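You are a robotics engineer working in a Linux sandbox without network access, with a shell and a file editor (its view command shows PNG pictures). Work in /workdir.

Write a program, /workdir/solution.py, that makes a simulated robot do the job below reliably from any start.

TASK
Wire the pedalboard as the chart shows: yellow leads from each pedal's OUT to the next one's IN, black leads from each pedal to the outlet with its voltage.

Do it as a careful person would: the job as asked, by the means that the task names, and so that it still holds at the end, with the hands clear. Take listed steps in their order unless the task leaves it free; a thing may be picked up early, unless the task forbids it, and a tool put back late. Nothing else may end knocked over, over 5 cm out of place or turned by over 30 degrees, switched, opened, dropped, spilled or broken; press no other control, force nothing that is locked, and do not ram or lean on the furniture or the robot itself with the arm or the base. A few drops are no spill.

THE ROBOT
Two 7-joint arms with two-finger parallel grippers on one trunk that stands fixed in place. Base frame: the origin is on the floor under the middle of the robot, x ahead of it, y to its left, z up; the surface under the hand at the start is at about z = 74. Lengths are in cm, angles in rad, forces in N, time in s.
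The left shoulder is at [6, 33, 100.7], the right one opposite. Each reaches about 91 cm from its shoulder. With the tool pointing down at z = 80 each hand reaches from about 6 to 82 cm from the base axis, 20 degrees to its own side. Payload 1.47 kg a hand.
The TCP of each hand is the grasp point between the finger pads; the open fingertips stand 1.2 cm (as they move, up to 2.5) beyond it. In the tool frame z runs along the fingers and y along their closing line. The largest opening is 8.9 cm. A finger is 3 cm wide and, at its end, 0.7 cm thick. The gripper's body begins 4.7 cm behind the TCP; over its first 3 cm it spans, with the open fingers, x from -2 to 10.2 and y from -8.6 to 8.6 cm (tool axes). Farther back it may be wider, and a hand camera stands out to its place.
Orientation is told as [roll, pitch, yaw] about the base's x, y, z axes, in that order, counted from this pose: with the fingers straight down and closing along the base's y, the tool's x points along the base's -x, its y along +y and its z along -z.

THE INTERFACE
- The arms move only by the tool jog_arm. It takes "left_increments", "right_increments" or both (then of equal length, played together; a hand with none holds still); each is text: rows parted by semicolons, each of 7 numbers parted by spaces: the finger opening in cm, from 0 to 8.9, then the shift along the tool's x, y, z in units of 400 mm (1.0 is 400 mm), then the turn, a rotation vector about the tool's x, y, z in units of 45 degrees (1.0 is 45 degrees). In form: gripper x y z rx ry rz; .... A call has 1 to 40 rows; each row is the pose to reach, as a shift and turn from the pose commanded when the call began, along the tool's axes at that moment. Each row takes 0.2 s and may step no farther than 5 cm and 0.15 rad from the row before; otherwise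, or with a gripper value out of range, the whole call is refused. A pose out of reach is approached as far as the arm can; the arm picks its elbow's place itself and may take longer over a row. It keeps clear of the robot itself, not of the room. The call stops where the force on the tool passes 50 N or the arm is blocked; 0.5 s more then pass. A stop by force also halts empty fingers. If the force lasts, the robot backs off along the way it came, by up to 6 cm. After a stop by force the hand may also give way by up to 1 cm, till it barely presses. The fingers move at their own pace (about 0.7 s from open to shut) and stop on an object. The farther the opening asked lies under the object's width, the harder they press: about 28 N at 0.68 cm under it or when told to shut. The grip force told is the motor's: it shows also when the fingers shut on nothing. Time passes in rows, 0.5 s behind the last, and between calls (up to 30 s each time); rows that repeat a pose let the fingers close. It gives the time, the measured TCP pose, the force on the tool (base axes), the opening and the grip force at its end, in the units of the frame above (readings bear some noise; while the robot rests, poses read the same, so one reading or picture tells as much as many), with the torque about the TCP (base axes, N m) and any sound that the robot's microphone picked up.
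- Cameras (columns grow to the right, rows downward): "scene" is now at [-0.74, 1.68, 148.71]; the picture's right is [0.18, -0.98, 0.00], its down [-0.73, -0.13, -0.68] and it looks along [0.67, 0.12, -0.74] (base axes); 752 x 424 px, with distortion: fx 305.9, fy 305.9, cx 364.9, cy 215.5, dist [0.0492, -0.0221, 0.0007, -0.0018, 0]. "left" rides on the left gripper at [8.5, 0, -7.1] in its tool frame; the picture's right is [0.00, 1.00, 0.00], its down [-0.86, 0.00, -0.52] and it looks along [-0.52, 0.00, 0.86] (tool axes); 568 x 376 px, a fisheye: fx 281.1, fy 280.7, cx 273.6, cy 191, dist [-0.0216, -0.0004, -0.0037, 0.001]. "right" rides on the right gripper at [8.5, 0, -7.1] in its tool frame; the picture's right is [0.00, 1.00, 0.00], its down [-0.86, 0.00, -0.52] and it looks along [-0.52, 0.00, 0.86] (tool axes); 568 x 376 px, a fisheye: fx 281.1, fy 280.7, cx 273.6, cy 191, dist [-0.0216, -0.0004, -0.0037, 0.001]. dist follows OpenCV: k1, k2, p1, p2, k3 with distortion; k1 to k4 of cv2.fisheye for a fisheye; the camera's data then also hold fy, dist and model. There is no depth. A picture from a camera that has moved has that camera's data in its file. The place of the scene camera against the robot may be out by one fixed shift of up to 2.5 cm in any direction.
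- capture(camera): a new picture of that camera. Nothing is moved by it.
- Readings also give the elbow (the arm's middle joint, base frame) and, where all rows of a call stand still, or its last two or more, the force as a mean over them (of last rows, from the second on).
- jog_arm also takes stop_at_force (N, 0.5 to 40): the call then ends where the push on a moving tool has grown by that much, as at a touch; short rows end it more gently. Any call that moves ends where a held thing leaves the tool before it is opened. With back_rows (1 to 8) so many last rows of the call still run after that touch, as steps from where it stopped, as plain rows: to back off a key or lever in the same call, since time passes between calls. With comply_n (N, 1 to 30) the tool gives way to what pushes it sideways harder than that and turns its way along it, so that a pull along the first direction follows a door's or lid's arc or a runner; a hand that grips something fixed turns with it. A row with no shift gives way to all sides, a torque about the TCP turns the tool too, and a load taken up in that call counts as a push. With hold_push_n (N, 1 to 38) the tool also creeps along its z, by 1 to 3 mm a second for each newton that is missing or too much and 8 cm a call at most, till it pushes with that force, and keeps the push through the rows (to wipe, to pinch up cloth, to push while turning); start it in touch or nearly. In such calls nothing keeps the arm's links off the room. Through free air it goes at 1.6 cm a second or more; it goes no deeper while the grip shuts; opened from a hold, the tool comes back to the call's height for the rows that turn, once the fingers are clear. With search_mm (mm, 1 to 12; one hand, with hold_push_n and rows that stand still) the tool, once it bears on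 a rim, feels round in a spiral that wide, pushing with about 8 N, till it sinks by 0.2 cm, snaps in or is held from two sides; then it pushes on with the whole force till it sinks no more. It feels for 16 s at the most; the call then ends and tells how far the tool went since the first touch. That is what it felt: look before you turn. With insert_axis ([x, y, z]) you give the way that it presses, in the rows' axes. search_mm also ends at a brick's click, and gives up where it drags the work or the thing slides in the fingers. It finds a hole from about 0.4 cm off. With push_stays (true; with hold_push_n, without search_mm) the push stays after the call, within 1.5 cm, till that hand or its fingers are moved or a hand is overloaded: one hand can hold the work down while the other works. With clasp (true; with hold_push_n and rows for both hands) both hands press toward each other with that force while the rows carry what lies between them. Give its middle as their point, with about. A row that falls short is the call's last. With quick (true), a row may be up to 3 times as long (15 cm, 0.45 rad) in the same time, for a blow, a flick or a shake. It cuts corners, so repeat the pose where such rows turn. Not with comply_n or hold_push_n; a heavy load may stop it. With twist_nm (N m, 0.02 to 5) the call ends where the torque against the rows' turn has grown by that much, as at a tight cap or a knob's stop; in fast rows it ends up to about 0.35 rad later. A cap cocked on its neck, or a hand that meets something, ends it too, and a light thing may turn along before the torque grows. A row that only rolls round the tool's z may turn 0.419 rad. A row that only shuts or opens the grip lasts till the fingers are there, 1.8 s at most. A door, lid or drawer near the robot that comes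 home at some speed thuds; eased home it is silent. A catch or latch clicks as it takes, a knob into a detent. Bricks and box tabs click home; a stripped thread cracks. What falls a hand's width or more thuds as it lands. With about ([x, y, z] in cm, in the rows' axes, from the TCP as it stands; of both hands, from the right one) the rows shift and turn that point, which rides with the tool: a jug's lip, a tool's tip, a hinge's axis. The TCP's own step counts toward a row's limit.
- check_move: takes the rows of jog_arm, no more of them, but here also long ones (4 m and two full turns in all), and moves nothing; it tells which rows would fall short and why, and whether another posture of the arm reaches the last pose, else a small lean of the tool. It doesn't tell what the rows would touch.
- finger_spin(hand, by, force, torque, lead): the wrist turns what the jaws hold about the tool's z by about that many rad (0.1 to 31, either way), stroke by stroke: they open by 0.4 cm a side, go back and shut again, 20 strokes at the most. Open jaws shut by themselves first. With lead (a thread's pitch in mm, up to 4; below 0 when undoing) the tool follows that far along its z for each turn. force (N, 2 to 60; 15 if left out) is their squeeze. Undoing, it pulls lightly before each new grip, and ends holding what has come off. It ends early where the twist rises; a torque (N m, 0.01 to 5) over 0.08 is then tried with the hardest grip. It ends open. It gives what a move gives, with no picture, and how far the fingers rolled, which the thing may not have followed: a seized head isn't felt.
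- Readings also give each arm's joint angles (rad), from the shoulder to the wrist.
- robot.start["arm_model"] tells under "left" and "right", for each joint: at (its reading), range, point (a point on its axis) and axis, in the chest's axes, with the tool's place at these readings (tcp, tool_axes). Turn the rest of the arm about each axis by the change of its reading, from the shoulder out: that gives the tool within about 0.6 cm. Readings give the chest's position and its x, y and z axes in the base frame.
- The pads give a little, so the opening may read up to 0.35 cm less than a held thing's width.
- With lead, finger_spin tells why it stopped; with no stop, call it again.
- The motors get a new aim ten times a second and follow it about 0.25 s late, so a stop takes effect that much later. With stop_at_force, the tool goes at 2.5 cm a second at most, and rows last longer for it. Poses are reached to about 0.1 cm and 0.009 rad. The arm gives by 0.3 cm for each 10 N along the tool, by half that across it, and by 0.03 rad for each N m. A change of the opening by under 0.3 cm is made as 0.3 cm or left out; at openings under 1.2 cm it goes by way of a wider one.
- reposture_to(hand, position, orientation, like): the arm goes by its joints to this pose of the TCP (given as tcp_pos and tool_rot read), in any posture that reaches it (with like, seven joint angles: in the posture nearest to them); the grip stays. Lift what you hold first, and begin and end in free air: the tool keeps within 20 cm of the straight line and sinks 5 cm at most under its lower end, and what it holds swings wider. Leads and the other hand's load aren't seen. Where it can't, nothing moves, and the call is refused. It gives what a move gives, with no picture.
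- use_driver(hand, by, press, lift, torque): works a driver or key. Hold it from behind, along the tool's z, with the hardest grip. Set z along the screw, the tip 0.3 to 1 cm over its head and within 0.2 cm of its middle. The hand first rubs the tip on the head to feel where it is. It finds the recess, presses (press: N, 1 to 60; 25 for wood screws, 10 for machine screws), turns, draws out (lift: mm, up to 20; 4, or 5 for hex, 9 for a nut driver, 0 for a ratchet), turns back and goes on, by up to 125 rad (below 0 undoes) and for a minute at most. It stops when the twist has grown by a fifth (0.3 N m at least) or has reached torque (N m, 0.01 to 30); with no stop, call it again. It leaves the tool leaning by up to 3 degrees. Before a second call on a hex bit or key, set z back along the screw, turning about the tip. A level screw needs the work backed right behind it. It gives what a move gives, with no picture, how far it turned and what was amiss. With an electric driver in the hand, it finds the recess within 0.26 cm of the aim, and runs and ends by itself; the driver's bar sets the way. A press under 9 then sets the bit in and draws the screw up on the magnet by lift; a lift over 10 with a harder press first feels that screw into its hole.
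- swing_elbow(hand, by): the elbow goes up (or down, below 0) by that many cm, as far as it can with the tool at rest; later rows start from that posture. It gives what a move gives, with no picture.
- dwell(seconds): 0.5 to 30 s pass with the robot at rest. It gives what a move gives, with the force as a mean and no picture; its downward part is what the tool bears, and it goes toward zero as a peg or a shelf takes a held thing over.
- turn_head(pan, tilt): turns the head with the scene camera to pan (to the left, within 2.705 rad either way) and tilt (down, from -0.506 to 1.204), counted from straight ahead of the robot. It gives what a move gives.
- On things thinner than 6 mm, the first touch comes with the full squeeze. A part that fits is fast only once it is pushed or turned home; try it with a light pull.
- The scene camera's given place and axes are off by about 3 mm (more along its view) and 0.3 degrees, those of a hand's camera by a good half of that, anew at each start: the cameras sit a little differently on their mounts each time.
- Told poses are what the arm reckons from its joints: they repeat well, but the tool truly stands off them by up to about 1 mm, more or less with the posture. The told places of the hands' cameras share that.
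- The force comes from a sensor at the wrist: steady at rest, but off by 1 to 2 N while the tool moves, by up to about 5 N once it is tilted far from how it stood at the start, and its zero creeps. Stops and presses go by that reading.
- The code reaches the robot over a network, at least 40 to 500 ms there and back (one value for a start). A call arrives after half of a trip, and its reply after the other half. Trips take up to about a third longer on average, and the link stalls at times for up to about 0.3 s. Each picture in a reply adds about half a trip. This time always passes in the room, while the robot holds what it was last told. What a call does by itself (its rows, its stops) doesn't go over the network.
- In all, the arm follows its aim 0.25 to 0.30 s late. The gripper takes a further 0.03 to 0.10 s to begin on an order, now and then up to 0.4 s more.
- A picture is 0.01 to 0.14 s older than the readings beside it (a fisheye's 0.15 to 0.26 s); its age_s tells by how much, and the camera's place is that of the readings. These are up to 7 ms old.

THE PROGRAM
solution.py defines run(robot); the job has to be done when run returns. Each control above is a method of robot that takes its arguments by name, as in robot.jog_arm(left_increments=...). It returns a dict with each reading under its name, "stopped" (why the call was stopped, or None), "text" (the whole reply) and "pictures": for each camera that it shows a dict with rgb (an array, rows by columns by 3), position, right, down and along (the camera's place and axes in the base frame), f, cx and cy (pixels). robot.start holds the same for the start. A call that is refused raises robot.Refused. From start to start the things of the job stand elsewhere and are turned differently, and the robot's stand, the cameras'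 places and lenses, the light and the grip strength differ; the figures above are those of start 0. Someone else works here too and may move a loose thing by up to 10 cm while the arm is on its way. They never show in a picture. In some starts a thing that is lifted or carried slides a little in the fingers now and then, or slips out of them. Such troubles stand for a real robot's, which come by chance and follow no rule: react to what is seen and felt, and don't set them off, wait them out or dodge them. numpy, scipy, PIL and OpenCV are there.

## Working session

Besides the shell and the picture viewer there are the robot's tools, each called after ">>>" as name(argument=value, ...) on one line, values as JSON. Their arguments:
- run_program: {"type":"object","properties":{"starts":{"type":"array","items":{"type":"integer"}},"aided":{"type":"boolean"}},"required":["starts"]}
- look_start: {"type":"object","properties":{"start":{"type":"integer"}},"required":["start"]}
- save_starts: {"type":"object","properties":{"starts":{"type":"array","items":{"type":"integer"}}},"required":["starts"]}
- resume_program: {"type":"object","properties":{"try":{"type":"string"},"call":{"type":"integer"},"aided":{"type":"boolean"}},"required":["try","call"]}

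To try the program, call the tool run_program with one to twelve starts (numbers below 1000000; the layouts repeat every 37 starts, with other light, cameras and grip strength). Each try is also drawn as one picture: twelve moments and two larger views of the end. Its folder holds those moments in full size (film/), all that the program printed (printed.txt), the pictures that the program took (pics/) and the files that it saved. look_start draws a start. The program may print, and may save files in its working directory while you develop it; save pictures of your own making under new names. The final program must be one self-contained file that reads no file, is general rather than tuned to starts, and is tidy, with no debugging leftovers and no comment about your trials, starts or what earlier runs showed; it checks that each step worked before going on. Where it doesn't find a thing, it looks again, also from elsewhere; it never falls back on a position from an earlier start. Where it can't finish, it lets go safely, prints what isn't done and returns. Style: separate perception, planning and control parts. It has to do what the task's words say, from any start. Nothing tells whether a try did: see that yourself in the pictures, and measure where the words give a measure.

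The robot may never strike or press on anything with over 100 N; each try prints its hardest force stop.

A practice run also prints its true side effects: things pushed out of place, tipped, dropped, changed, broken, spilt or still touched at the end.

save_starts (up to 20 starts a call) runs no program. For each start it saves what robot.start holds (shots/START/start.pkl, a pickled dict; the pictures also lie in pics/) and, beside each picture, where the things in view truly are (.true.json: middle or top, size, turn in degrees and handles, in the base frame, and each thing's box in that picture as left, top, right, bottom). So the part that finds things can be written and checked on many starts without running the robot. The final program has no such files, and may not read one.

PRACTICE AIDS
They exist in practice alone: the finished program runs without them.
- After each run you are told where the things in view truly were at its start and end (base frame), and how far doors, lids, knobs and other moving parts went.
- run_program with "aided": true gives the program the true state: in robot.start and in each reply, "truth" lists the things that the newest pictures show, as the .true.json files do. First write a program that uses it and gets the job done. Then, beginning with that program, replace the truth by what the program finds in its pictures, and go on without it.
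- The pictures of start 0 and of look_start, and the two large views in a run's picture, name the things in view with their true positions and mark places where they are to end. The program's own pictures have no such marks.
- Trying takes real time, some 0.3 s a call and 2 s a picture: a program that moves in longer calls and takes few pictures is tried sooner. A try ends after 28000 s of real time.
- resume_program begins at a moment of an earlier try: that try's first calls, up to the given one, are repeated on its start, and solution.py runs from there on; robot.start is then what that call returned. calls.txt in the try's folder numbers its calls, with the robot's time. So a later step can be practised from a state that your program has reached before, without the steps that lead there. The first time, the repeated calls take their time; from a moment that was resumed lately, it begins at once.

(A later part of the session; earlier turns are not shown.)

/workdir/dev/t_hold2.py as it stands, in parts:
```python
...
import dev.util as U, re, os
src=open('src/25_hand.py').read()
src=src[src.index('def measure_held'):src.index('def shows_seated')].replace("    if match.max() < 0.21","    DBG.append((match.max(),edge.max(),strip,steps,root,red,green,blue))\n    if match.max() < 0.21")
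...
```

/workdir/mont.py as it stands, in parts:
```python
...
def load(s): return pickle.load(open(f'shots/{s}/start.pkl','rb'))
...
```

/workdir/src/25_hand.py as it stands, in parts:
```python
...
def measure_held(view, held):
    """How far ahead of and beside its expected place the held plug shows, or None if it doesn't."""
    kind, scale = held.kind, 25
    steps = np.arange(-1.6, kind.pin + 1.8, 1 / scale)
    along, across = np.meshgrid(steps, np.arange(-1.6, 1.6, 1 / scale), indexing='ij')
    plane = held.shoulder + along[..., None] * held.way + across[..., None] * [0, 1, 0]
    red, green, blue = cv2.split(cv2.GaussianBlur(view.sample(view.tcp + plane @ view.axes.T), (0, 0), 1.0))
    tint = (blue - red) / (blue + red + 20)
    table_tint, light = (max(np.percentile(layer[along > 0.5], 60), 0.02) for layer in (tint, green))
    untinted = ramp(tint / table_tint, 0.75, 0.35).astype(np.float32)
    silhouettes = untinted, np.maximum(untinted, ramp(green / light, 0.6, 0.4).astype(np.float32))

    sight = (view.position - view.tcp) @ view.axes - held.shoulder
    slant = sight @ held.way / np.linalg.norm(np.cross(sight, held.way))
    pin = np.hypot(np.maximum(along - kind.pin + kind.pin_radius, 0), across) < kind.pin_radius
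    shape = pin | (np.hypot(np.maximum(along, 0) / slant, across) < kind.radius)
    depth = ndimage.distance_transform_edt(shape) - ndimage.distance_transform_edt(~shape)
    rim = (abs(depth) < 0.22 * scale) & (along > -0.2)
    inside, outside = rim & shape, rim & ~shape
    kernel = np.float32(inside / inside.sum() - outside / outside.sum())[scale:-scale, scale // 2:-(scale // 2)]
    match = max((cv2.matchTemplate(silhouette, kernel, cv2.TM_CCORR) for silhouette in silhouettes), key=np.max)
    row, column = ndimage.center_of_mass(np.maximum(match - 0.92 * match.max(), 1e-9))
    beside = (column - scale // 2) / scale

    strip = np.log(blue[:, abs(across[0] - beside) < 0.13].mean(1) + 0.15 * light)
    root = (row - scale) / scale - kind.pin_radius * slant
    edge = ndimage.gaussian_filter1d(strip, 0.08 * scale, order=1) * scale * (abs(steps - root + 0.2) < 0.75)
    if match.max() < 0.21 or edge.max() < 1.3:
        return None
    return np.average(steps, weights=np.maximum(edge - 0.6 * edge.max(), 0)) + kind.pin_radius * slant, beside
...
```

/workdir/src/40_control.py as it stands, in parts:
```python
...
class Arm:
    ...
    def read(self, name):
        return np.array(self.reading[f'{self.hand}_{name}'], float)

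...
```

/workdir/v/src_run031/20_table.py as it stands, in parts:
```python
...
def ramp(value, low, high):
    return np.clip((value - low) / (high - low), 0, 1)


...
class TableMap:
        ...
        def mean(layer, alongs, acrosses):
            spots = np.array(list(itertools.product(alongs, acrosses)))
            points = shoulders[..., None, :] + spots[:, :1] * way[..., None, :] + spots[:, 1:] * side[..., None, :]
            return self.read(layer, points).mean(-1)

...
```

```bash
cd /workdir && cp /tmp/h.pkl /tmp/h0.pkl && cp src/25_hand.py /tmp/25_both.py && python - <<'E'
s=open('src/25_hand.py').read()
s=s.replace('''    untinted = ramp(tint / table_tint, 0.75, 0.35).astype(np.float32)
    silhouettes = untinted, np.maximum(untinted, ramp(green / light, 0.6, 0.4).astype(np.float32))
''','''    solid = ramp(tint / table_tint, 0.75, 0.35).astype(np.float32)
''')
s=s.replace("    match = max((cv2.matchTemplate(silhouette, kernel, cv2.TM_CCORR) for silhouette in silhouettes), key=np.max)\n","    match = cv2.matchTemplate(solid, kernel, cv2.TM_CCORR)\n")
open('src/25_hand.py','w').write(s)
E
python -m dev.t_hold2 /tmp/h.pkl | cut -c1-200 ; python - <<'E'
import pickle,numpy as np
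a,b=[pickle.load(open(f,'rb')) for f in ('/tmp/h0.pkl','/tmp/h.pkl')]
d=np.array([np.subtract(x[5],y[5]) for x,y in zip(a,b) if x[5] and y[5]]); print(d.mean(0),d.std(0))
for x,y in zip(a,b):
    if bool(x[5])!=bool(y[5]) or (x[5] and abs(np.subtract(x[5],y[5])).max()>0.05) or x[3]-y[3]>0.1: print(x,y[3:])
E
```

```text
patch 349 match pct [0.15 0.53 0.7  0.82] edge [0.37 1.93 3.33 4.58]
('patch', '029_start27', 42, 0.16, 0.21, None)
('patch', '029_start27', 45, 0.2, 0.28, None)
('patch', '029_start27', 48, 0.19, 0.37, None)
('patch', '029_start27', 51, 0.14, 0.63, None)
('patch', '029_start27', 54, 0.15, 0.29, None)
('patch', '029_start27', 57, 0.11, 0.37, None)
('patch', '029_start27', 62, 0.17, 0.58, None)
('patch', '029_start27', 65, 0.13, 0.89, None)
('patch', '029_start27', 68, 0.17, 0.49, None)
('patch', '029_start27', 75, 0.18, 1.01, None)
('patch', '029_start27', 78, 0.2, 0.85, None)
('patch', '029_start27', 130, 0.21, 0.82, None)
('patch', '029_start27', 133, 0.17, 0.87, None)
('patch', '029_start27', 136, 0.17, 1.03, None)
('patch', '029_start27', 139, 0.17, 1.12, None)
('patch', '029_start27', 145, 0.15, 0.75, None)
('patch', '029_start27', 150, 0.17, 1.07, None)
power 441 match pct [0.58 0.65 0.67 0.74] edge [2.94 3.32 3.56 4.6 ]
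('power', '026_start48', 46, 0.24, 2.86, [-0.13, 0.16])
('power', '031_start39', 50, 0.54, 1.54, [-0.02, 0.07])
[ 5.17464424e-05 -1.20310479e-03] [0.00422491 0.00584194]
('power', '026_start42', 63, 0.85, 4.94, [0.05, -0.01]) (0.71, 4.94, [0.05, -0.0])
('power', '026_start42', 69, 0.77, 4.97, [0.03, -0.02]) (0.64, 4.96, [0.03, -0.04])
('power', '026_start42', 73, 0.86, 4.79, [-0.0, -0.02]) (0.69, 4.79, [-0.0, -0.03])
('power', '026_start42', 77, 0.87, 4.11, [-0.06, -0.05]) (0.75, 4.11, [-0.06, -0.06])
('power', '026_start42', 85, 0.85, 4.82, [0.06, -0.05]) (0.67, 4.82, [0.06, -0.05])
('power', '026_start42', 89, 0.87, 5.2, [0.08, 0.02]) (0.73, 5.2, [0.08, 0.02])
('power', '026_start48', 46, 0.25, 7.04, [-0.02, 0.06]) (0.24, 2.86, [-0.13, 0.16])
('power', '026_start48', 52, 0.9, 5.22, [0.06, 0.01]) (0.77, 5.25, [0.06, 0.01])
('power', '026_start48', 56, 0.87, 4.65, [-0.1, -0.03]) (0.68, 4.56, [-0.1, -0.03])
('power', '026_start48', 60, 0.88, 5.45, [0.08, 0.02]) (0.77, 5.45, [0.08, 0.02])
('power', '026_start48', 72, 0.86, 5.24, [-0.01, 0.0]) (0.63, 5.24, [-0.01, 0.01])
('power', '026_start49', 57, 0.86, 5.12, [0.01, -0.03]) (0.64, 5.12, [0.01, -0.03])
('power', '026_start51', 59, 0.86, 4.85, [-0.01, 0.03]) (0.71, 4.85, [-0.01, 0.05])
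('power', '026_start51', 63, 0.87, 5.1, [-0.1, 0.06]) (0.69, 5.1, [-0.1, 0.06])
('power', '026_start51', 67, 0.87, 5.24, [0.04, -0.0]) (0.71, 5.24, [0.04, 0.01])
('power', '026_start51', 90, 0.84, 5.03, [0.03, -0.0]) (0.69, 5.03, [0.03, 0.0])
('power', '026_start51', 94, 0.88, 5.02, [-0.02, 0.02]) (0.68, 5.02, [-0.02, 0.02])
('power', '027_start20', 44, 0.87, 4.9, [-0.17, 0.05]) (0.73, 4.9, [-0.17, 0.06])
('power', '027_start20', 60, 0.86, 4.98, [-0.15, 0.16]) (0.75, 4.98, [-0.15, 0.17])
('power', '027_start79', 84, 0.87, 5.18, [-0.07, 0.02]) (0.7, 5.18, [-0.07, 0.02])
('power', '027_start85', 39, 0.87, 5.29, [0.01, 0.02]) (0.74, 5.29, [0.01, 0.02])
('power', '027_start85', 47, 0.88, 5.68, [0.01, -0.02]) (0.75, 5.68, [0.01, -0.01])
('power', '027_start85', 51, 0.89, 5.09, [0.08, -0.01]) (0.77, 5.25, [0.08, -0.01])
('power', '027_start85', 55, 0.87, 5.53, [0.04, -0.06]) (0.76, 5.53, [0.04, -0.06])
('power', '027_start85', 59, 0.85, 5.19, [0.05, -0.01]) (0.64, 5.38, [0.05, 0.01])
('power', '027_start88', 40, 0.86, 5.02, [-0.07, -0.0]) (0.74, 5.02, [-0.07, 0.0])
('power', '027_start88', 60, 0.84, 5.05, [-0.13, -0.01]) (0.68, 5.23, [-0.13, -0.01])
('power', '028_start19', 42, 0.83, 4.76, [-0.1, 0.03]) (0.69, 4.88, [-0.09, 0.03])
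('power', '028_start19', 46, 0.86, 4.97, [0.08, -0.02]) (0.72, 4.97, [0.08, -0.01])
('power', '028_start19', 50, 0.86, 5.18, [-0.04, -0.02]) (0.74, 5.18, [-0.04, -0.02])
('power', '028_start19', 54, 0.83, 5.27, [-0.02, -0.01]) (0.69, 5.39, [-0.02, -0.01])
('power', '028_start19', 62, 0.88, 5.74, [-0.11, 0.11]) (0.76, 5.74, [-0.11, 0.12])
('power', '028_start31', 60, 0.87, 6.09, [-0.01, -0.02]) (0.75, 6.09, [-0.01, -0.02])
('power', '028_start31', 64, 0.85, 5.0, [-0.06, -0.02]) (0.74, 5.0, [-0.06, -0.02])
('power', '028_start34', 82, 0.88, 5.47, [-0.09, -0.04]) (0.76, 5.51, [-0.09, -0.03])
('power', '028_start34', 86, 0.88, 5.54, [-0.01, -0.05]) (0.77, 5.68, [-0.01, -0.05])
('power', '028_start34', 90, 0.84, 4.95, [0.1, -0.01]) (0.67, 5.05, [0.1, -0.0])
('power', '028_start34', 94, 0.88, 4.89, [0.02, -0.01]) (0.75, 4.98, [0.02, -0.01])
('power', '028_start36', 34, 0.87, 4.99, [0.03, 0.02]) (0.75, 4.99, [0.03, 0.02])
('power', '028_start36', 43, 0.89, 5.26, [0.0, 0.02]) (0.77, 5.26, [0.0, 0.02])
('power', '028_start36', 47, 0.87, 5.33, [0.06, 0.02]) (0.76, 5.33, [0.06, 0.02])
('power', '028_start36', 51, 0.89, 5.32, [0.0, -0.01]) (0.78, 5.32, [0.0, -0.0])
('power', '028_start36', 55, 0.88, 5.13, [-0.01, -0.01]) (0.75, 5.13, [-0.01, -0.0])
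('power', '028_start36', 64, 0.87, 5.31, [0.0, 0.04]) (0.69, 5.41, [0.0, 0.05])
('power', '029_start22', 36, 0.86, 5.21, [-0.01, 0.05]) (0.73, 5.21, [-0.01, 0.05])
('power', '029_start22', 44, 0.87, 4.71, [0.0, -0.05]) (0.74, 4.71, [0.0, -0.04])
('power', '029_start22', 60, 0.82, 4.79, [-0.09, 0.02]) (0.65, 4.79, [-0.09, 0.02])
('power', '029_start22', 64, 0.84, 5.12, [-0.04, 0.04]) (0.71, 5.11, [-0.04, 0.05])
('power', '029_start23', 39, 0.88, 5.4, [-0.03, 0.01]) (0.74, 5.4, [-0.03, 0.0])
('power', '029_start23', 50, 0.78, 5.01, [0.0, 0.06]) (0.67, 5.01, [0.0, 0.07])
('power', '029_start23', 58, 0.88, 5.47, [-0.02, 0.02]) (0.7, 5.47, [-0.02, 0.02])
('power', '029_start25', 41, 0.9, 5.28, [-0.01, 0.04]) (0.74, 5.28, [-0.01, 0.04])
('power', '029_start25', 45, 0.87, 4.73, [-0.04, -0.03]) (0.72, 4.73, [-0.04, -0.03])
('power', '029_start25', 49, 0.9, 5.17, [-0.08, 0.03]) (0.77, 5.17, [-0.08, 0.03])
('power', '029_start25', 53, 0.87, 5.18, [-0.19, -0.01]) (0.72, 5.18, [-0.19, -0.01])
('power', '029_start25', 57, 0.86, 5.48, [-0.09, -0.01]) (0.72, 5.48, [-0.09, 0.0])
('power', '029_start25', 61, 0.82, 4.78, [-0.11, 0.0]) (0.62, 4.64, [-0.11, -0.01])
('power', '029_start25', 65, 0.84, 5.03, [0.01, -0.03]) (0.66, 5.03, [0.01, -0.03])
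('power', '029_start27', 96, 0.86, 5.5, [-0.13, 0.1]) (0.75, 5.6, [-0.13, 0.12])
('power', '029_start28', 59, 0.9, 4.94, [0.11, -0.03]) (0.77, 4.94, [0.11, -0.03])
('power', '029_start28', 73, 0.87, 5.06, [0.06, -0.05]) (0.73, 5.06, [0.06, -0.05])
('power', '029_start29', 65, 0.87, 5.39, [-0.16, 0.06]) (0.74, 5.39, [-0.16, 0.06])
('power', '029_start29', 69, 0.86, 5.11, [-0.1, 0.06]) (0.66, 5.11, [-0.1, 0.06])
('power', '029_start29', 73, 0.89, 4.93, [-0.21, -0.02]) (0.67, 4.93, [-0.21, -0.02])
('power', '029_start29', 82, 0.9, 5.21, [-0.12, 0.04]) (0.67, 5.21, [-0.12, 0.04])
('power', '029_start29', 86, 0.85, 4.95, [-0.05, 0.03]) (0.68, 4.95, [-0.05, 0.04])
('power', '029_start29', 90, 0.68, 5.09, [-0.16, 0.02]) (0.46, 5.09, [-0.16, 0.01])
('power', '029_start29', 94, 0.74, 5.1, [-0.06, 0.03]) (0.61, 5.62, [-0.05, 0.05])
('power', '029_start30', 145, 0.87, 4.92, [0.02, 0.0]) (0.76, 4.92, [0.02, 0.01])
('power', '029_start30', 149, 0.85, 5.31, [-0.12, -0.01]) (0.71, 5.48, [-0.12, -0.01])
('power', '029_start32', 44, 0.87, 4.22, [-0.12, -0.02]) (0.75, 4.22, [-0.12, -0.02])
('power', '029_start32', 48, 0.9, 5.21, [-0.09, 0.0]) (0.78, 5.21, [-0.09, 0.01])
('power', '029_start32', 52, 0.87, 4.67, [-0.02, -0.01]) (0.76, 4.78, [-0.02, -0.01])
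('power', '029_start32', 64, 0.87, 5.15, [-0.13, -0.03]) (0.66, 5.15, [-0.13, -0.02])
('power', '031_start39', 34, 0.88, 4.34, [-0.08, -0.01]) (0.75, 4.5, [-0.08, -0.0])
('power', '031_start39', 42, 0.89, 5.23, [-0.0, 0.05]) (0.68, 5.22, [-0.0, 0.05])
('power', '031_start39', 46, 0.87, 4.63, [0.02, 0.02]) (0.75, 4.63, [0.02, 0.02])
('power', '031_start39', 54, 0.85, 4.64, [-0.1, 0.02]) (0.63, 4.64, [-0.1, 0.02])
('power', '031_start40', 36, 0.88, 4.47, [0.04, 0.03]) (0.72, 4.8, [0.04, 0.04])
('power', '031_start40', 47, 0.89, 4.44, [0.15, -0.02]) (0.66, 4.44, [0.15, -0.01])
('power', '031_start40', 51, 0.88, 5.39, [0.02, 0.03]) (0.73, 5.59, [0.02, 0.05])
('power', '031_start40', 58, 0.9, 4.82, [0.05, 0.04]) (0.71, 4.82, [0.05, 0.05])
('power', '031_start40', 62, 0.85, 5.15, [0.07, 0.07]) (0.64, 5.42, [0.07, 0.08])
('power', '031_start40', 66, 0.88, 4.91, [0.04, 0.07]) (0.73, 5.44, [0.04, 0.09])
('power', '031_start41', 46, 0.86, 4.47, [0.03, -0.02]) (0.75, 4.58, [0.03, -0.01])
('power', '031_start41', 68, 0.86, 4.88, [0.04, 0.01]) (0.74, 4.88, [0.04, 0.02])
('power', '031_start43', 38, 0.88, 5.0, [-0.1, -0.02]) (0.73, 5.0, [-0.1, -0.02])
('power', '031_start43', 44, 0.87, 5.12, [-0.03, -0.02]) (0.75, 5.22, [-0.03, -0.01])
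('power', '031_start43', 52, 0.86, 5.3, [0.03, -0.01]) (0.72, 5.48, [0.03, -0.01])
('power', '031_start43', 56, 0.84, 5.32, [-0.11, 0.02]) (0.68, 5.32, [-0.11, 0.02])
('power', '031_start45', 38, 0.89, 5.75, [-0.09, 0.03]) (0.74, 5.75, [-0.09, 0.03])
('power', '031_start45', 42, 0.89, 5.11, [-0.17, 0.08]) (0.75, 5.15, [-0.17, 0.09])
('power', '031_start45', 46, 0.89, 5.6, [0.14, 0.02]) (0.72, 5.75, [0.14, 0.03])
('power', '031_start45', 50, 0.9, 5.61, [-0.11, 0.04]) (0.78, 5.6, [-0.11, 0.05])
('power', '031_start45', 54, 0.88, 5.64, [0.05, -0.02]) (0.73, 5.64, [0.05, -0.01])
('power', '031_start45', 62, 0.83, 5.37, [-0.07, 0.02]) (0.71, 5.42, [-0.07, 0.04])
('power', '031_start46', 50, 0.86, 4.02, [-0.07, 0.01]) (0.7, 3.97, [-0.07, 0.01])
('power', '031_start46', 62, 0.86, 5.36, [0.05, 0.02]) (0.67, 5.42, [0.06, 0.03])
('power', '031_start47', 49, 0.88, 5.13, [0.03, 0.05]) (0.74, 5.13, [0.03, 0.05])
('power', '031_start47', 58, 0.88, 4.4, [-0.1, 0.02]) (0.69, 4.4, [-0.1, 0.02])
('power', '031_start47', 66, 0.88, 4.79, [-0.01, 0.03]) (0.69, 4.79, [-0.01, 0.03])
('power', '031_start47', 70, 0.89, 5.19, [0.02, 0.02]) (0.71, 5.19, [0.02, 0.02])
('power', '031_start47', 78, 0.86, 4.63, [-0.12, 0.03]) (0.62, 4.63, [-0.12, 0.02])
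('power', '031_start47', 82, 0.86, 5.04, [-0.12, 0.05]) (0.7, 5.11, [-0.12, 0.06])
```

```bash
cd /workdir && cp /tmp/25_both.py src/25_hand.py && python build.py final && awk 'length>120' solution.py; python build.py; rm -rf v/src_run032; cp -r src v/src_run032
```

```text
(no output)
```

>>> run_program(starts=[35,136,135,147,130,155,111,132])

```text
start 35: the program ran to its end; ended at 992 s after 526 calls; force stops 0; side effects: none; picture: runs/035_start35/film.png
truly, at the start (base frame, cm): patch lead middle [49.7, 14.0, 74.3]; patch plug middle [45.7, 22.8, 74.7], turned -10.0 degrees; patch plug middle [49.6, 23.6, 74.7], turned -18.0 degrees; patch lead middle [60.8, -3.3, 74.3]; patch plug middle [55.0, 4.3, 74.7], turned 2.0 degrees; patch plug middle [58.7, 6.0, 74.7], turned -5.0 degrees; patch lead middle [55.6, -25.5, 74.3]; patch plug middle [55.2, -16.5, 74.7], turned -12.0 degrees; patch plug middle [59.2, -16.4, 74.7], turned -30.0 degrees; power lead middle [66.5, 48.2, 74.1]; power plug middle [59.0, 41.5, 74.6], turned 120.0 degrees; power plug middle [56.9, 44.9, 74.6], turned 120.0 degrees; power lead middle [70.7, 23.8, 74.3]; power plug middle [60.7, 22.4, 74.6], turned 67.0 degrees; power plug middle [61.0, 26.4, 74.6], turned -29.0 degrees; power lead middle [69.4, -25.2, 74.2]
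truly, at the end (base frame, cm): patch lead middle [56.2, 20.5, 77.6]; patch plug middle [65.4, 22.6, 78.7], turned 91.0 degrees; patch plug middle [65.4, 18.6, 78.7], turned 169.0 degrees; patch lead middle [57.8, 3.6, 77.2]; patch plug middle [65.5, 12.2, 78.7], turned 161.0 degrees; patch plug middle [65.6, -5.2, 78.7], turned -91.0 degrees; patch lead middle [56.7, -11.9, 77.8]; patch plug middle [65.6, -11.7, 78.7], turned -106.0 degrees; patch plug middle [65.6, -15.7, 78.7], turned -91.0 degrees; power lead middle [55.6, 9.9, 76.8]; power plug middle [64.3, 15.4, 78.7], turned -97.0 degrees; power plug middle [64.5, 5.0, 78.7], turned -90.0 degrees; power lead middle [59.3, 16.4, 78.1]; power plug middle [64.5, 8.1, 78.7], turned -137.0 degrees; power plug middle [64.3, 25.8, 78.7], turned 87.0 degrees; power lead middle [58.5, -8.9, 78.0]

start 136: the program ran to its end; ended at 2588 s after 1233 calls; force stops 0; side effects: none; picture: runs/035_start136/film.png
truly, at the start (base frame, cm): patch lead middle [42.5, 22.3, 74.3]; patch plug middle [44.8, 31.6, 74.7], turned -45.0 degrees; patch plug middle [48.4, 29.8, 74.7], turned -62.0 degrees; patch lead middle [60.3, -6.3, 74.3]; patch plug middle [58.2, 3.0, 74.7], turned -21.0 degrees; patch plug middle [62.2, 3.1, 74.7], turned -31.0 degrees; patch lead middle [41.3, -21.1, 74.3]; patch plug middle [41.0, -11.6, 74.7], turned -29.0 degrees; patch plug middle [44.9, -12.3, 74.7], turned -47.0 degrees; power lead middle [56.1, 37.1, 74.3]; power plug middle [46.0, 38.0, 74.6], turned 56.0 degrees; power plug middle [47.1, 41.8, 74.6], turned -42.0 degrees; power lead middle [68.3, 27.1, 74.2]; power plug middle [59.3, 22.5, 74.6], turned 76.0 degrees; power plug middle [58.3, 26.3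, 74.6], turned 38.0 degrees; power lead middle [64.6, -13.6, 74.3]
truly, at the end (base frame, cm): patch lead middle [58.3, 19.8, 77.0]; patch plug middle [67.3, 22.2, 78.7], turned 92.0 degrees; patch plug middle [67.4, 18.2, 78.7], turned 115.0 degrees; patch lead middle [59.6, 3.2, 77.3]; patch plug middle [67.3, 11.7, 78.7], turned 96.0 degrees; patch plug middle [67.3, -5.7, 78.7], turned -91.0 degrees; patch lead middle [58.0, -14.3, 77.8]; patch plug middle [67.3, -12.1, 78.7], turned 91.0 degrees; patch plug middle [67.2, -16.1, 78.7], turned 99.0 degrees; power lead middle [61.5, 18.9, 78.2]; power plug middle [66.0, 7.8, 78.7], turned 71.0 degrees; power plug middle [66.3, 25.4, 78.7], turned -105.0 degrees; power lead middle [61.1, -1.0, 77.6]; power plug middle [66.3, 1.5, 78.7], turned 91.0 degrees; power plug middle [66.2, -9.0, 78.7], turned -93.0 degrees; power lead middle [62.9, 10.2, 77.0]
Not done: the power lead from FUZZ 9V to POWER 9V.

start 135: the program ran to its end; ended at 1781 s after 921 calls; force stops 0; side effects: none; picture: runs/035_start135/film.png
truly, at the start (base frame, cm): patch lead middle [36.0, 21.6, 74.3]; patch plug middle [35.5, 31.2, 74.7], turned -28.0 degrees; patch plug middle [39.5, 30.5, 74.7], turned -46.0 degrees; patch lead middle [39.9, 0.7, 74.3]; patch plug middle [33.2, 7.5, 74.7], turned 10.0 degrees; patch plug middle [36.5, 9.7, 74.7], turned 2.0 degrees; patch lead middle [41.8, -16.9, 74.3]; patch plug middle [38.2, -8.7, 74.7], turned 6.0 degrees; patch plug middle [41.9, -7.2, 74.7], turned 6.0 degrees; power lead middle [51.5, 53.8, 74.3]; power plug middle [41.6, 51.4, 74.6], turned 74.0 degrees; power plug middle [41.5, 55.4, 74.6], turned -24.0 degrees; power lead middle [53.6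, 42.1, 74.2]; power plug middle [45.8, 35.4, 74.6], turned 97.0 degrees; power plug middle [45.0, 39.3, 74.6], turned -76.0 degrees; power lead middle [52.2, -13.4, 78.7]
truly, at the end (base frame, cm): patch lead middle [41.5, 28.7, 78.4]; patch plug middle [50.2, 32.4, 78.7], turned 91.0 degrees; patch plug middle [50.2, 28.4, 78.7], turned -98.0 degrees; patch lead middle [42.6, 13.1, 77.1]; patch plug middle [50.2, 21.9, 78.7], turned 92.0 degrees; patch plug middle [50.3, 4.5, 78.7], turned -96.0 degrees; patch lead middle [41.4, -2.3, 78.0]; patch plug middle [50.4, -1.9, 78.7], turned -107.0 degrees; patch plug middle [50.4, -5.9, 78.7], turned -91.0 degrees; power lead middle [46.6, 22.1, 79.1]; power plug middle [49.2, 14.8, 78.7], turned -89.0 degrees; power plug middle [49.2, 25.2, 78.7], turned -80.0 degrees; power lead middle [41.4, 25.7, 76.6]; power plug middle [49.2, 17.9, 78.7], turned -93.0 degrees; power plug middle [49.1, 35.6, 78.7], turned 105.0 degrees; power lead middle [40.9, 6.5, 77.6]

start 147: the program ran to its end; ended at 1353 s after 746 calls; force stops 0; side effects: none; picture: runs/035_start147/film.png
truly, at the start (base frame, cm): patch lead middle [53.4, 23.1, 74.3]; patch plug middle [50.8, 32.3, 74.7], turned -15.0 degrees; patch plug middle [54.8, 32.6, 74.7], turned -32.0 degrees; patch lead middle [62.7, 1.6, 74.3]; patch plug middle [57.9, 9.9, 74.7], turned -4.0 degrees; patch plug middle [61.7, 11.2, 74.7], turned -17.0 degrees; patch lead middle [52.8, -8.1, 74.3]; patch plug middle [56.4, 0.8, 74.7], turned -59.0 degrees; patch plug middle [59.7, -1.5, 74.7], turned -129.0 degrees; power lead middle [53.6, 49.9, 74.3]; power plug middle [45.9, 43.3, 74.6], turned 102.0 degrees; power plug middle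 [44.0, 46.8, 74.6], turned 41.0 degrees; power lead middle [70.1, 28.9, 74.3]; power plug middle [60.0, 28.5, 74.6], turned 62.0 degrees; power plug middle [60.6, 32.4, 74.6], turned -15.0 degrees; power lead middle [64.4, -16.0, 74.2]
truly, at the end (base frame, cm): patch lead middle [58.5, 25.9, 77.1]; patch plug middle [67.7, 27.7, 78.7], turned 89.0 degrees; patch plug middle [67.5, 23.7, 78.7], turned 94.0 degrees; patch lead middle [59.1, 9.1, 77.3]; patch plug middle [67.3, 17.3, 78.7], turned 102.0 degrees; patch plug middle [66.5, -0.2, 78.7], turned -94.0 degrees; patch lead middle [56.9, -8.3, 77.8]; patch plug middle [66.3, -6.6, 78.7], turned 88.0 degrees; patch plug middle [66.1, -10.6, 78.7], turned 111.0 degrees; power lead middle [57.9, 15.4, 77.8]; power plug middle [66.4, 20.5, 78.7], turned -99.0 degrees; power plug middle [65.9, 10.1, 78.7], turned -90.0 degrees; power lead middle [58.3, 22.0, 77.4]; power plug middle [66.1, 13.2, 78.7], turned -93.0 degrees; power plug middle [66.8, 31.0, 78.7], turned -96.0 degrees; power lead middle [63.0, -15.4, 74.5]
Not done: the power lead from DELAY 12V to POWER 12V.

start 130: the program ran to its end; ended at 1249 s after 605 calls; force stops 0; side effects: none; picture: runs/035_start130/film.png
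truly, at the start (base frame, cm): patch lead middle [39.2, 25.3, 74.3]; patch plug middle [39.5, 34.8, 74.7], turned -33.0 degrees; patch plug middle [43.4, 33.8, 74.7], turned -51.0 degrees; patch lead middle [51.9, -14.0, 74.3]; patch plug middle [50.9, -4.5, 74.7], turned -30.0 degrees; patch plug middle [54.9, -4.9, 74.7], turned -36.0 degrees; patch lead middle [43.9, -22.8, 74.3]; patch plug middle [44.0, -13.2, 74.7], turned -36.0 degrees; patch plug middle [47.9, -14.1, 74.7], turned -42.0 degrees; power lead middle [72.1, 43.2, 74.3]; power plug middle [62.6, 39.6, 74.6], turned 82.0 degrees; power plug middle [62.0, 43.5, 74.6], turned -16.0 degrees; power lead middle [63.2, 33.2, 74.2]; power plug middle [55.2, 27.1, 74.6], turned 116.0 degrees; power plug middle [53.4, 30.7, 74.6], turned -23.0 degrees; power lead middle [59.5, -26.2, 74.3]
truly, at the end (base frame, cm): patch lead middle [49.6, 20.1, 77.6]; patch plug middle [58.9, 22.2, 78.7], turned 91.0 degrees; patch plug middle [58.9, 18.2, 78.7], turned -131.0 degrees; patch lead middle [50.9, 3.2, 77.8]; patch plug middle [58.8, 11.7, 78.7], turned -92.0 degrees; patch plug middle [58.9, -5.7, 78.7], turned -91.0 degrees; patch lead middle [49.6, -14.3, 77.8]; patch plug middle [58.9, -12.1, 78.7], turned 91.0 degrees; patch plug middle [58.9, -16.1, 78.7], turned -134.0 degrees; power lead middle [49.5, 9.1, 76.8]; power plug middle [57.9, 4.6, 78.7], turned 88.0 degrees; power plug middle [57.9, 14.9, 78.7], turned 91.0 degrees; power lead middle [52.0, 15.6, 78.1]; power plug middle [57.9, 7.6, 78.7], turned -92.0 degrees; power plug middle [57.9, 25.4, 78.7], turned 88.0 degrees; power lead middle [49.4, -10.2, 76.7]
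Not done: the power lead from DELAY 12V to POWER 12V.

start 155: the program ran to its end; ended at 1341 s after 594 calls; force stops 0; side effects: none; picture: runs/035_start155/film.png
truly, at the start (base frame, cm): patch lead middle [54.1, 32.9, 74.3]; patch plug middle [49.8, 41.5, 74.7], turned -5.0 degrees; patch plug middle [53.7, 42.5, 74.7], turned -22.0 degrees; patch lead middle [58.3, -2.9, 74.3]; patch plug middle [58.7, 6.7, 74.7], turned -32.0 degrees; patch plug middle [62.6, 5.7, 74.7], turned -23.0 degrees; patch lead middle [57.2, -14.4, 74.3]; patch plug middle [50.2, -7.9, 74.7], turned 13.0 degrees; patch plug middle [53.5, -5.6, 74.7], turned 3.0 degrees; power lead middle [63.2, 52.6, 74.3]; power plug middle [53.1, 52.3, 74.6], turned 63.0 degrees; power plug middle [53.8, 56.2, 74.6], turned -36.0 degrees; power lead middle [72.1, 38.2, 74.3]; power plug middle [62.5, 34.8, 74.6], turned 81.0 degrees; power plug middle [62.0, 38.8, 74.6], turned -20.0 degrees; power lead middle [69.9, -12.1, 74.2]
truly, at the end (base frame, cm): patch lead middle [62.8, 30.8, 77.0]; patch plug middle [72.0, 32.4, 78.7], turned 87.0 degrees; patch plug middle [71.8, 28.4, 78.7], turned 99.0 degrees; patch lead middle [62.8, 13.9, 77.5]; patch plug middle [71.3, 22.0, 78.7], turned 87.0 degrees; patch plug middle [70.0, 4.6, 78.7], turned -99.0 degrees; patch lead middle [60.2, -3.3, 77.4]; patch plug middle [69.6, -1.8, 78.7], turned 87.0 degrees; patch plug middle [69.2, -5.8, 78.7], turned 92.0 degrees; power lead middle [61.5, 22.4, 77.4]; power plug middle [69.8, 14.9, 78.7], turned 93.0 degrees; power plug middle [70.6, 25.3, 78.7], turned -98.0 degrees; power lead middle [62.5, 26.8, 76.4]; power plug middle [70.0, 18.0, 78.7], turned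 -88.0 degrees; power plug middle [71.3, 35.7, 78.7], turned 81.0 degrees; power lead middle [60.6, 7.4, 76.8]

start 111: the program ran to its end; ended at 1509 s after 653 calls; force stops 0; side effects: none; picture: runs/035_start111/film.png
truly, at the start (base frame, cm): patch lead middle [55.6, 20.5, 74.3]; patch plug middle [50.6, 28.7, 74.7], turned -2.0 degrees; patch plug middle [54.4, 30.0, 74.7], turned -14.0 degrees; patch lead middle [56.6, 3.3, 74.3]; patch plug middle [50.4, 10.6, 74.7], turned 7.0 degrees; patch plug middle [53.9, 12.5, 74.7], turned -4.0 degrees; patch lead middle [63.9, -14.8, 74.3]; patch plug middle [60.0, -6.1, 74.7], turned -15.0 degrees; patch plug middle [63.9, -5.3, 74.7], turned -29.0 degrees; power lead middle [63.6, 48.9, 74.3]; power plug middle [53.9, 46.3, 74.6], turned 76.0 degrees; power plug middle [53.6, 50.3, 74.6], turned -22.0 degrees; power lead middle [70.7, 39.8, 74.2]; power plug middle [63.8, 32.2, 74.6], turned 95.0 degrees; power plug middle [63.1, 36.2, 74.6], turned -74.0 degrees; power lead middle [65.8, -23.4, 74.6]
truly, at the end (base frame, cm): patch lead middle [61.2, 30.0, 77.5]; patch plug middle [70.4, 32.3, 78.7], turned 92.0 degrees; patch plug middle [70.5, 28.3, 78.7], turned 110.0 degrees; patch lead middle [62.8, 13.1, 77.2]; patch plug middle [70.6, 21.9, 78.7], turned 92.0 degrees; patch plug middle [70.6, 4.4, 78.7], turned -94.0 degrees; patch lead middle [61.7, -4.1, 77.1]; patch plug middle [70.8, -2.0, 78.7], turned -111.0 degrees; patch plug middle [70.9, -6.0, 78.7], turned -90.0 degrees; power lead middle [62.3, 18.4, 77.0]; power plug middle [69.5, 14.7, 78.7], turned -89.0 degrees; power plug middle [69.4, 25.1, 78.7], turned 75.0 degrees; power lead middle [63.3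, 24.1, 77.6]; power plug middle [69.6, 17.8, 78.7], turned -109.0 degrees; power plug middle [69.4, 35.5, 78.7], turned 87.0 degrees; power lead middle [62.5, 0.6, 77.2]

start 132: the program ran to its end; ended at 1652 s after 887 calls; force stops 0; side effects: none; picture: runs/035_start132/film.png
truly, at the start (base frame, cm): patch lead middle [33.5, 32.1, 74.3]; patch plug middle [35.8, 41.4, 74.7], turned -45.0 degrees; patch plug middle [39.4, 39.6, 74.7], turned -62.0 degrees; patch lead middle [45.0, 7.2, 74.3]; patch plug middle [38.3, 14.1, 74.7], turned 10.0 degrees; patch plug middle [41.7, 16.2, 74.7], turned 0.0 degrees; patch lead middle [42.5, -10.0, 74.3]; patch plug middle [39.6, -2.4, 74.7], turned 20.0 degrees; patch plug middle [43.1, -0.4, 74.7], turned -35.0 degrees; power lead middle [59.2, 52.4, 74.3]; power plug middle [49.1, 51.7, 74.6], turned 65.0 degrees; power plug middle [49.6, 55.6, 74.6], turned -33.0 degrees; power lead middle [63.3, 46.0, 74.3]; power plug middle [53.4, 44.4, 74.6], turned 70.0 degrees; power plug middle [53.5, 48.4, 74.6], turned -28.0 degrees; power lead middle [54.4, -14.1, 74.2]
truly, at the end (base frame, cm): patch lead middle [44.5, 31.1, 77.1]; patch plug middle [52.9, 32.1, 78.7], turned 91.0 degrees; patch plug middle [52.9, 28.1, 78.7], turned 104.0 degrees; patch lead middle [45.3, 12.8, 77.4]; patch plug middle [53.0, 21.6, 78.7], turned 92.0 degrees; patch plug middle [53.2, 4.2, 78.7], turned -99.0 degrees; patch lead middle [44.9, -1.5, 77.4]; patch plug middle [53.2, -2.2, 78.7], turned 93.0 degrees; patch plug middle [53.2, -6.3, 78.7], turned 95.0 degrees; power lead middle [43.1, 18.2, 76.5]; power plug middle [52.0, 24.8, 78.7], turned 103.0 degrees; power plug middle [52.0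, 14.5, 78.6], turned -94.0 degrees; power lead middle [45.5, 24.4, 77.1]; power plug middle [52.0, 17.5, 78.7], turned 95.0 degrees; power plug middle [51.8, 35.2, 78.7], turned 91.0 degrees; power lead middle [50.2, 2.1, 78.4]
```

```bash
cd /workdir; cat > dev/hs.sh <<'E'
#!/bin/bash
# only the attempts that were not plain
for r in "$@"; do echo "#### $r"; python dev/hl.py $r | sed -E 's/RUNIN \[[^g]*//' | cut -c1-${W:-210} | grep -vE '^ a[01] #[0-9c]+ (F[0-9]\([-0-9,]+\)|M\([-0-9,]+\)h[-0-9.]+ [-0-9/]+ ) [lr] H0.0[0-9] g1.[0-9]+:[0-9.]+ (hoist LANDING \[[^]]*\] )?g1.[0-9]+:[0-9.]+ SNAP( END)?$' | awk '/^==/{h=$0;next}{if(h)print h;h="";print}'; done
E
chmod +x dev/hs.sh; dev/hs.sh 035_start130 035_start147; python -m dev.t_end 035_start35 035_start136 035_start135 035_start147 035_start130 035_start155 035_start111 035_start132
```

```text
#### 035_start130
 #0c3 ORDER 6 [('FUZZ OUT', 31), ('PHASER OUT', -9), ('DELAY OUT',
== FUZZ 9V, POWER 9V
 a0 #27c213 F4(-6,28) nograsp TUG(-7,28>-10,31)
 a2 #33c264 M(-18,-5)h-2.0 4/21  r H0.00 g1.20:2.13 g1.20:2.12 SNAP
== PHASER 18V, POWER 18V
 a0 #45c371 F2(2,41) l H0.00 g1.20:1.94 hoist LANDING [-19. 38.] g1.20:1.84 nosnap search SNAP
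== DELAY 12V, POWER 12V
 a0 #53c450
 a1 #61c468
 a2 #69c488
 a0 #72c500
 a1 #80c518
 a2 #88c538
 a0 #91c550
 a1 #99c568
 a2 #107c588 END
#### 035_start147
 #0c3 ORDER 6 [('FUZZ OUT', 23), ('DELAY OUT', -11), ('PHASER OUT'
== DELAY OUT, REVERB IN
 a0 #11c79 F6(-8,-11) r H0.00 g1.39:2.16 SLIDE -4.00 g1.39:2.16 SNAP
== PHASER OUT, DELAY IN
 a0 #19c151 F2(-9,0) r Hnograsp
 a1 #21c160 F2(-9,0) r H0.00 g1.39:2.25 SETDOWN [-14. -4.]
 a2 #24c178 F2(-14,-5) l H0.23 
 a3 #26c185 F2(-14,-5) l H0.21 
 a4 #28c194 F2(-14,-2) l H0.18 
 a5 #30c201 F2(-14,-2) l H0.18 g1.39:2.48 g1.39:2.48 SNAP
 a6 #34c233 M(-11,-2)h-1.3 2/23  l H0.00 g1.36:2.33 g1.36:2.43 SNAP
== DELAY 12V, POWER 12V
 a0 #62c469 F1(-11,-22)notwin r H0.31 
 a1 #64c476 F2(-11,-21) r H0.26 
 a2 #66c483 F1(-11,-22)notwin r H0.33 
 a3 #68c492 F2(-12,-22) r H0.33 
 a4 #70c499 F1(-11,-22)notwin r TUG(-7,-25>-9,-29)
 a5 #72c511 F2(-13,-28) r H0.04 g1.19:2.34 hoist HAUL SETDOWN [-22. -28.]
 a6 #77c536 F1(-22,-27)notwin r H0.00 g1.19:2.28 hoist HAUL SETDOWN [-17. -26.]
 a7 #82c561 F1(-18,-24)notwin r H0.03 g1.16:3.01
 a8 #86c575
 a9 #94c593
 a10 #102c613
 a0 #105c625 F1(-1,-16)notwin nograsp TUG(-15,-12>-26,-22)
 a1 #109c641
 a2 #117c659
 a3 #125c679
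 a0 #128c691
 a1 #136c709
 a2 #144c729 END
```

View /workdir/v/a.png

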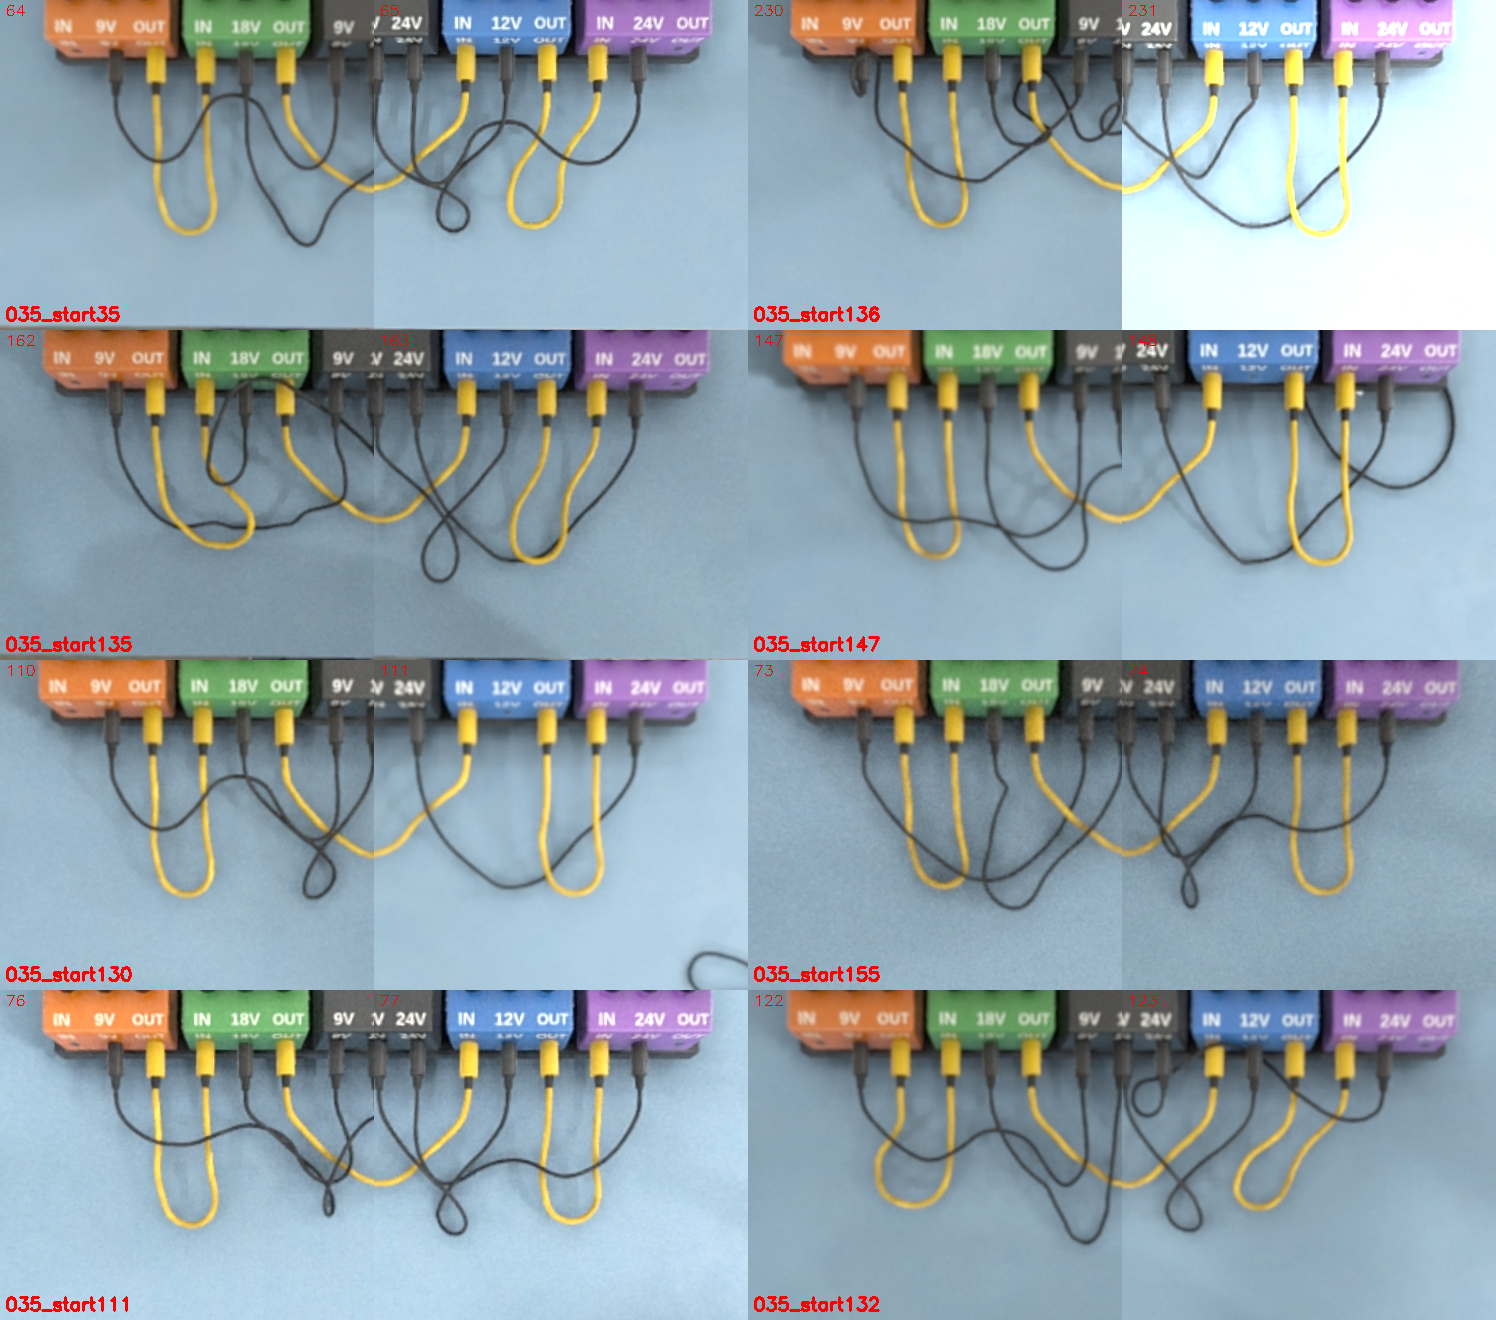

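```bash
cd /workdir && cat dev/t_c.py; python -m dev.t_s 035_start130 37 41 53 54 55 1; cp v/a.png v/b.png; python -m dev.t_s 035_start147 70 72 77 82 86 87
```

```text
from dev.t_m import *
# centre views: specs run:shot, optional first arg v range
args=sys.argv[1:]; v0,v1=-27,27
if ',' in args[0]: v0,v1=map(float,args.pop(0).split(','))
ims=[]
for spec in args:
    if ':' in spec: d,spec=spec.split(':'); d=d if '_' in d else d.replace('s','_start')
    ims.append(flat(d,int(spec),u0=-30,u1=4,v0=v0,v1=v1,sc=345/(v1-v0)))
save('v/a.png',mont(ims,4))
```

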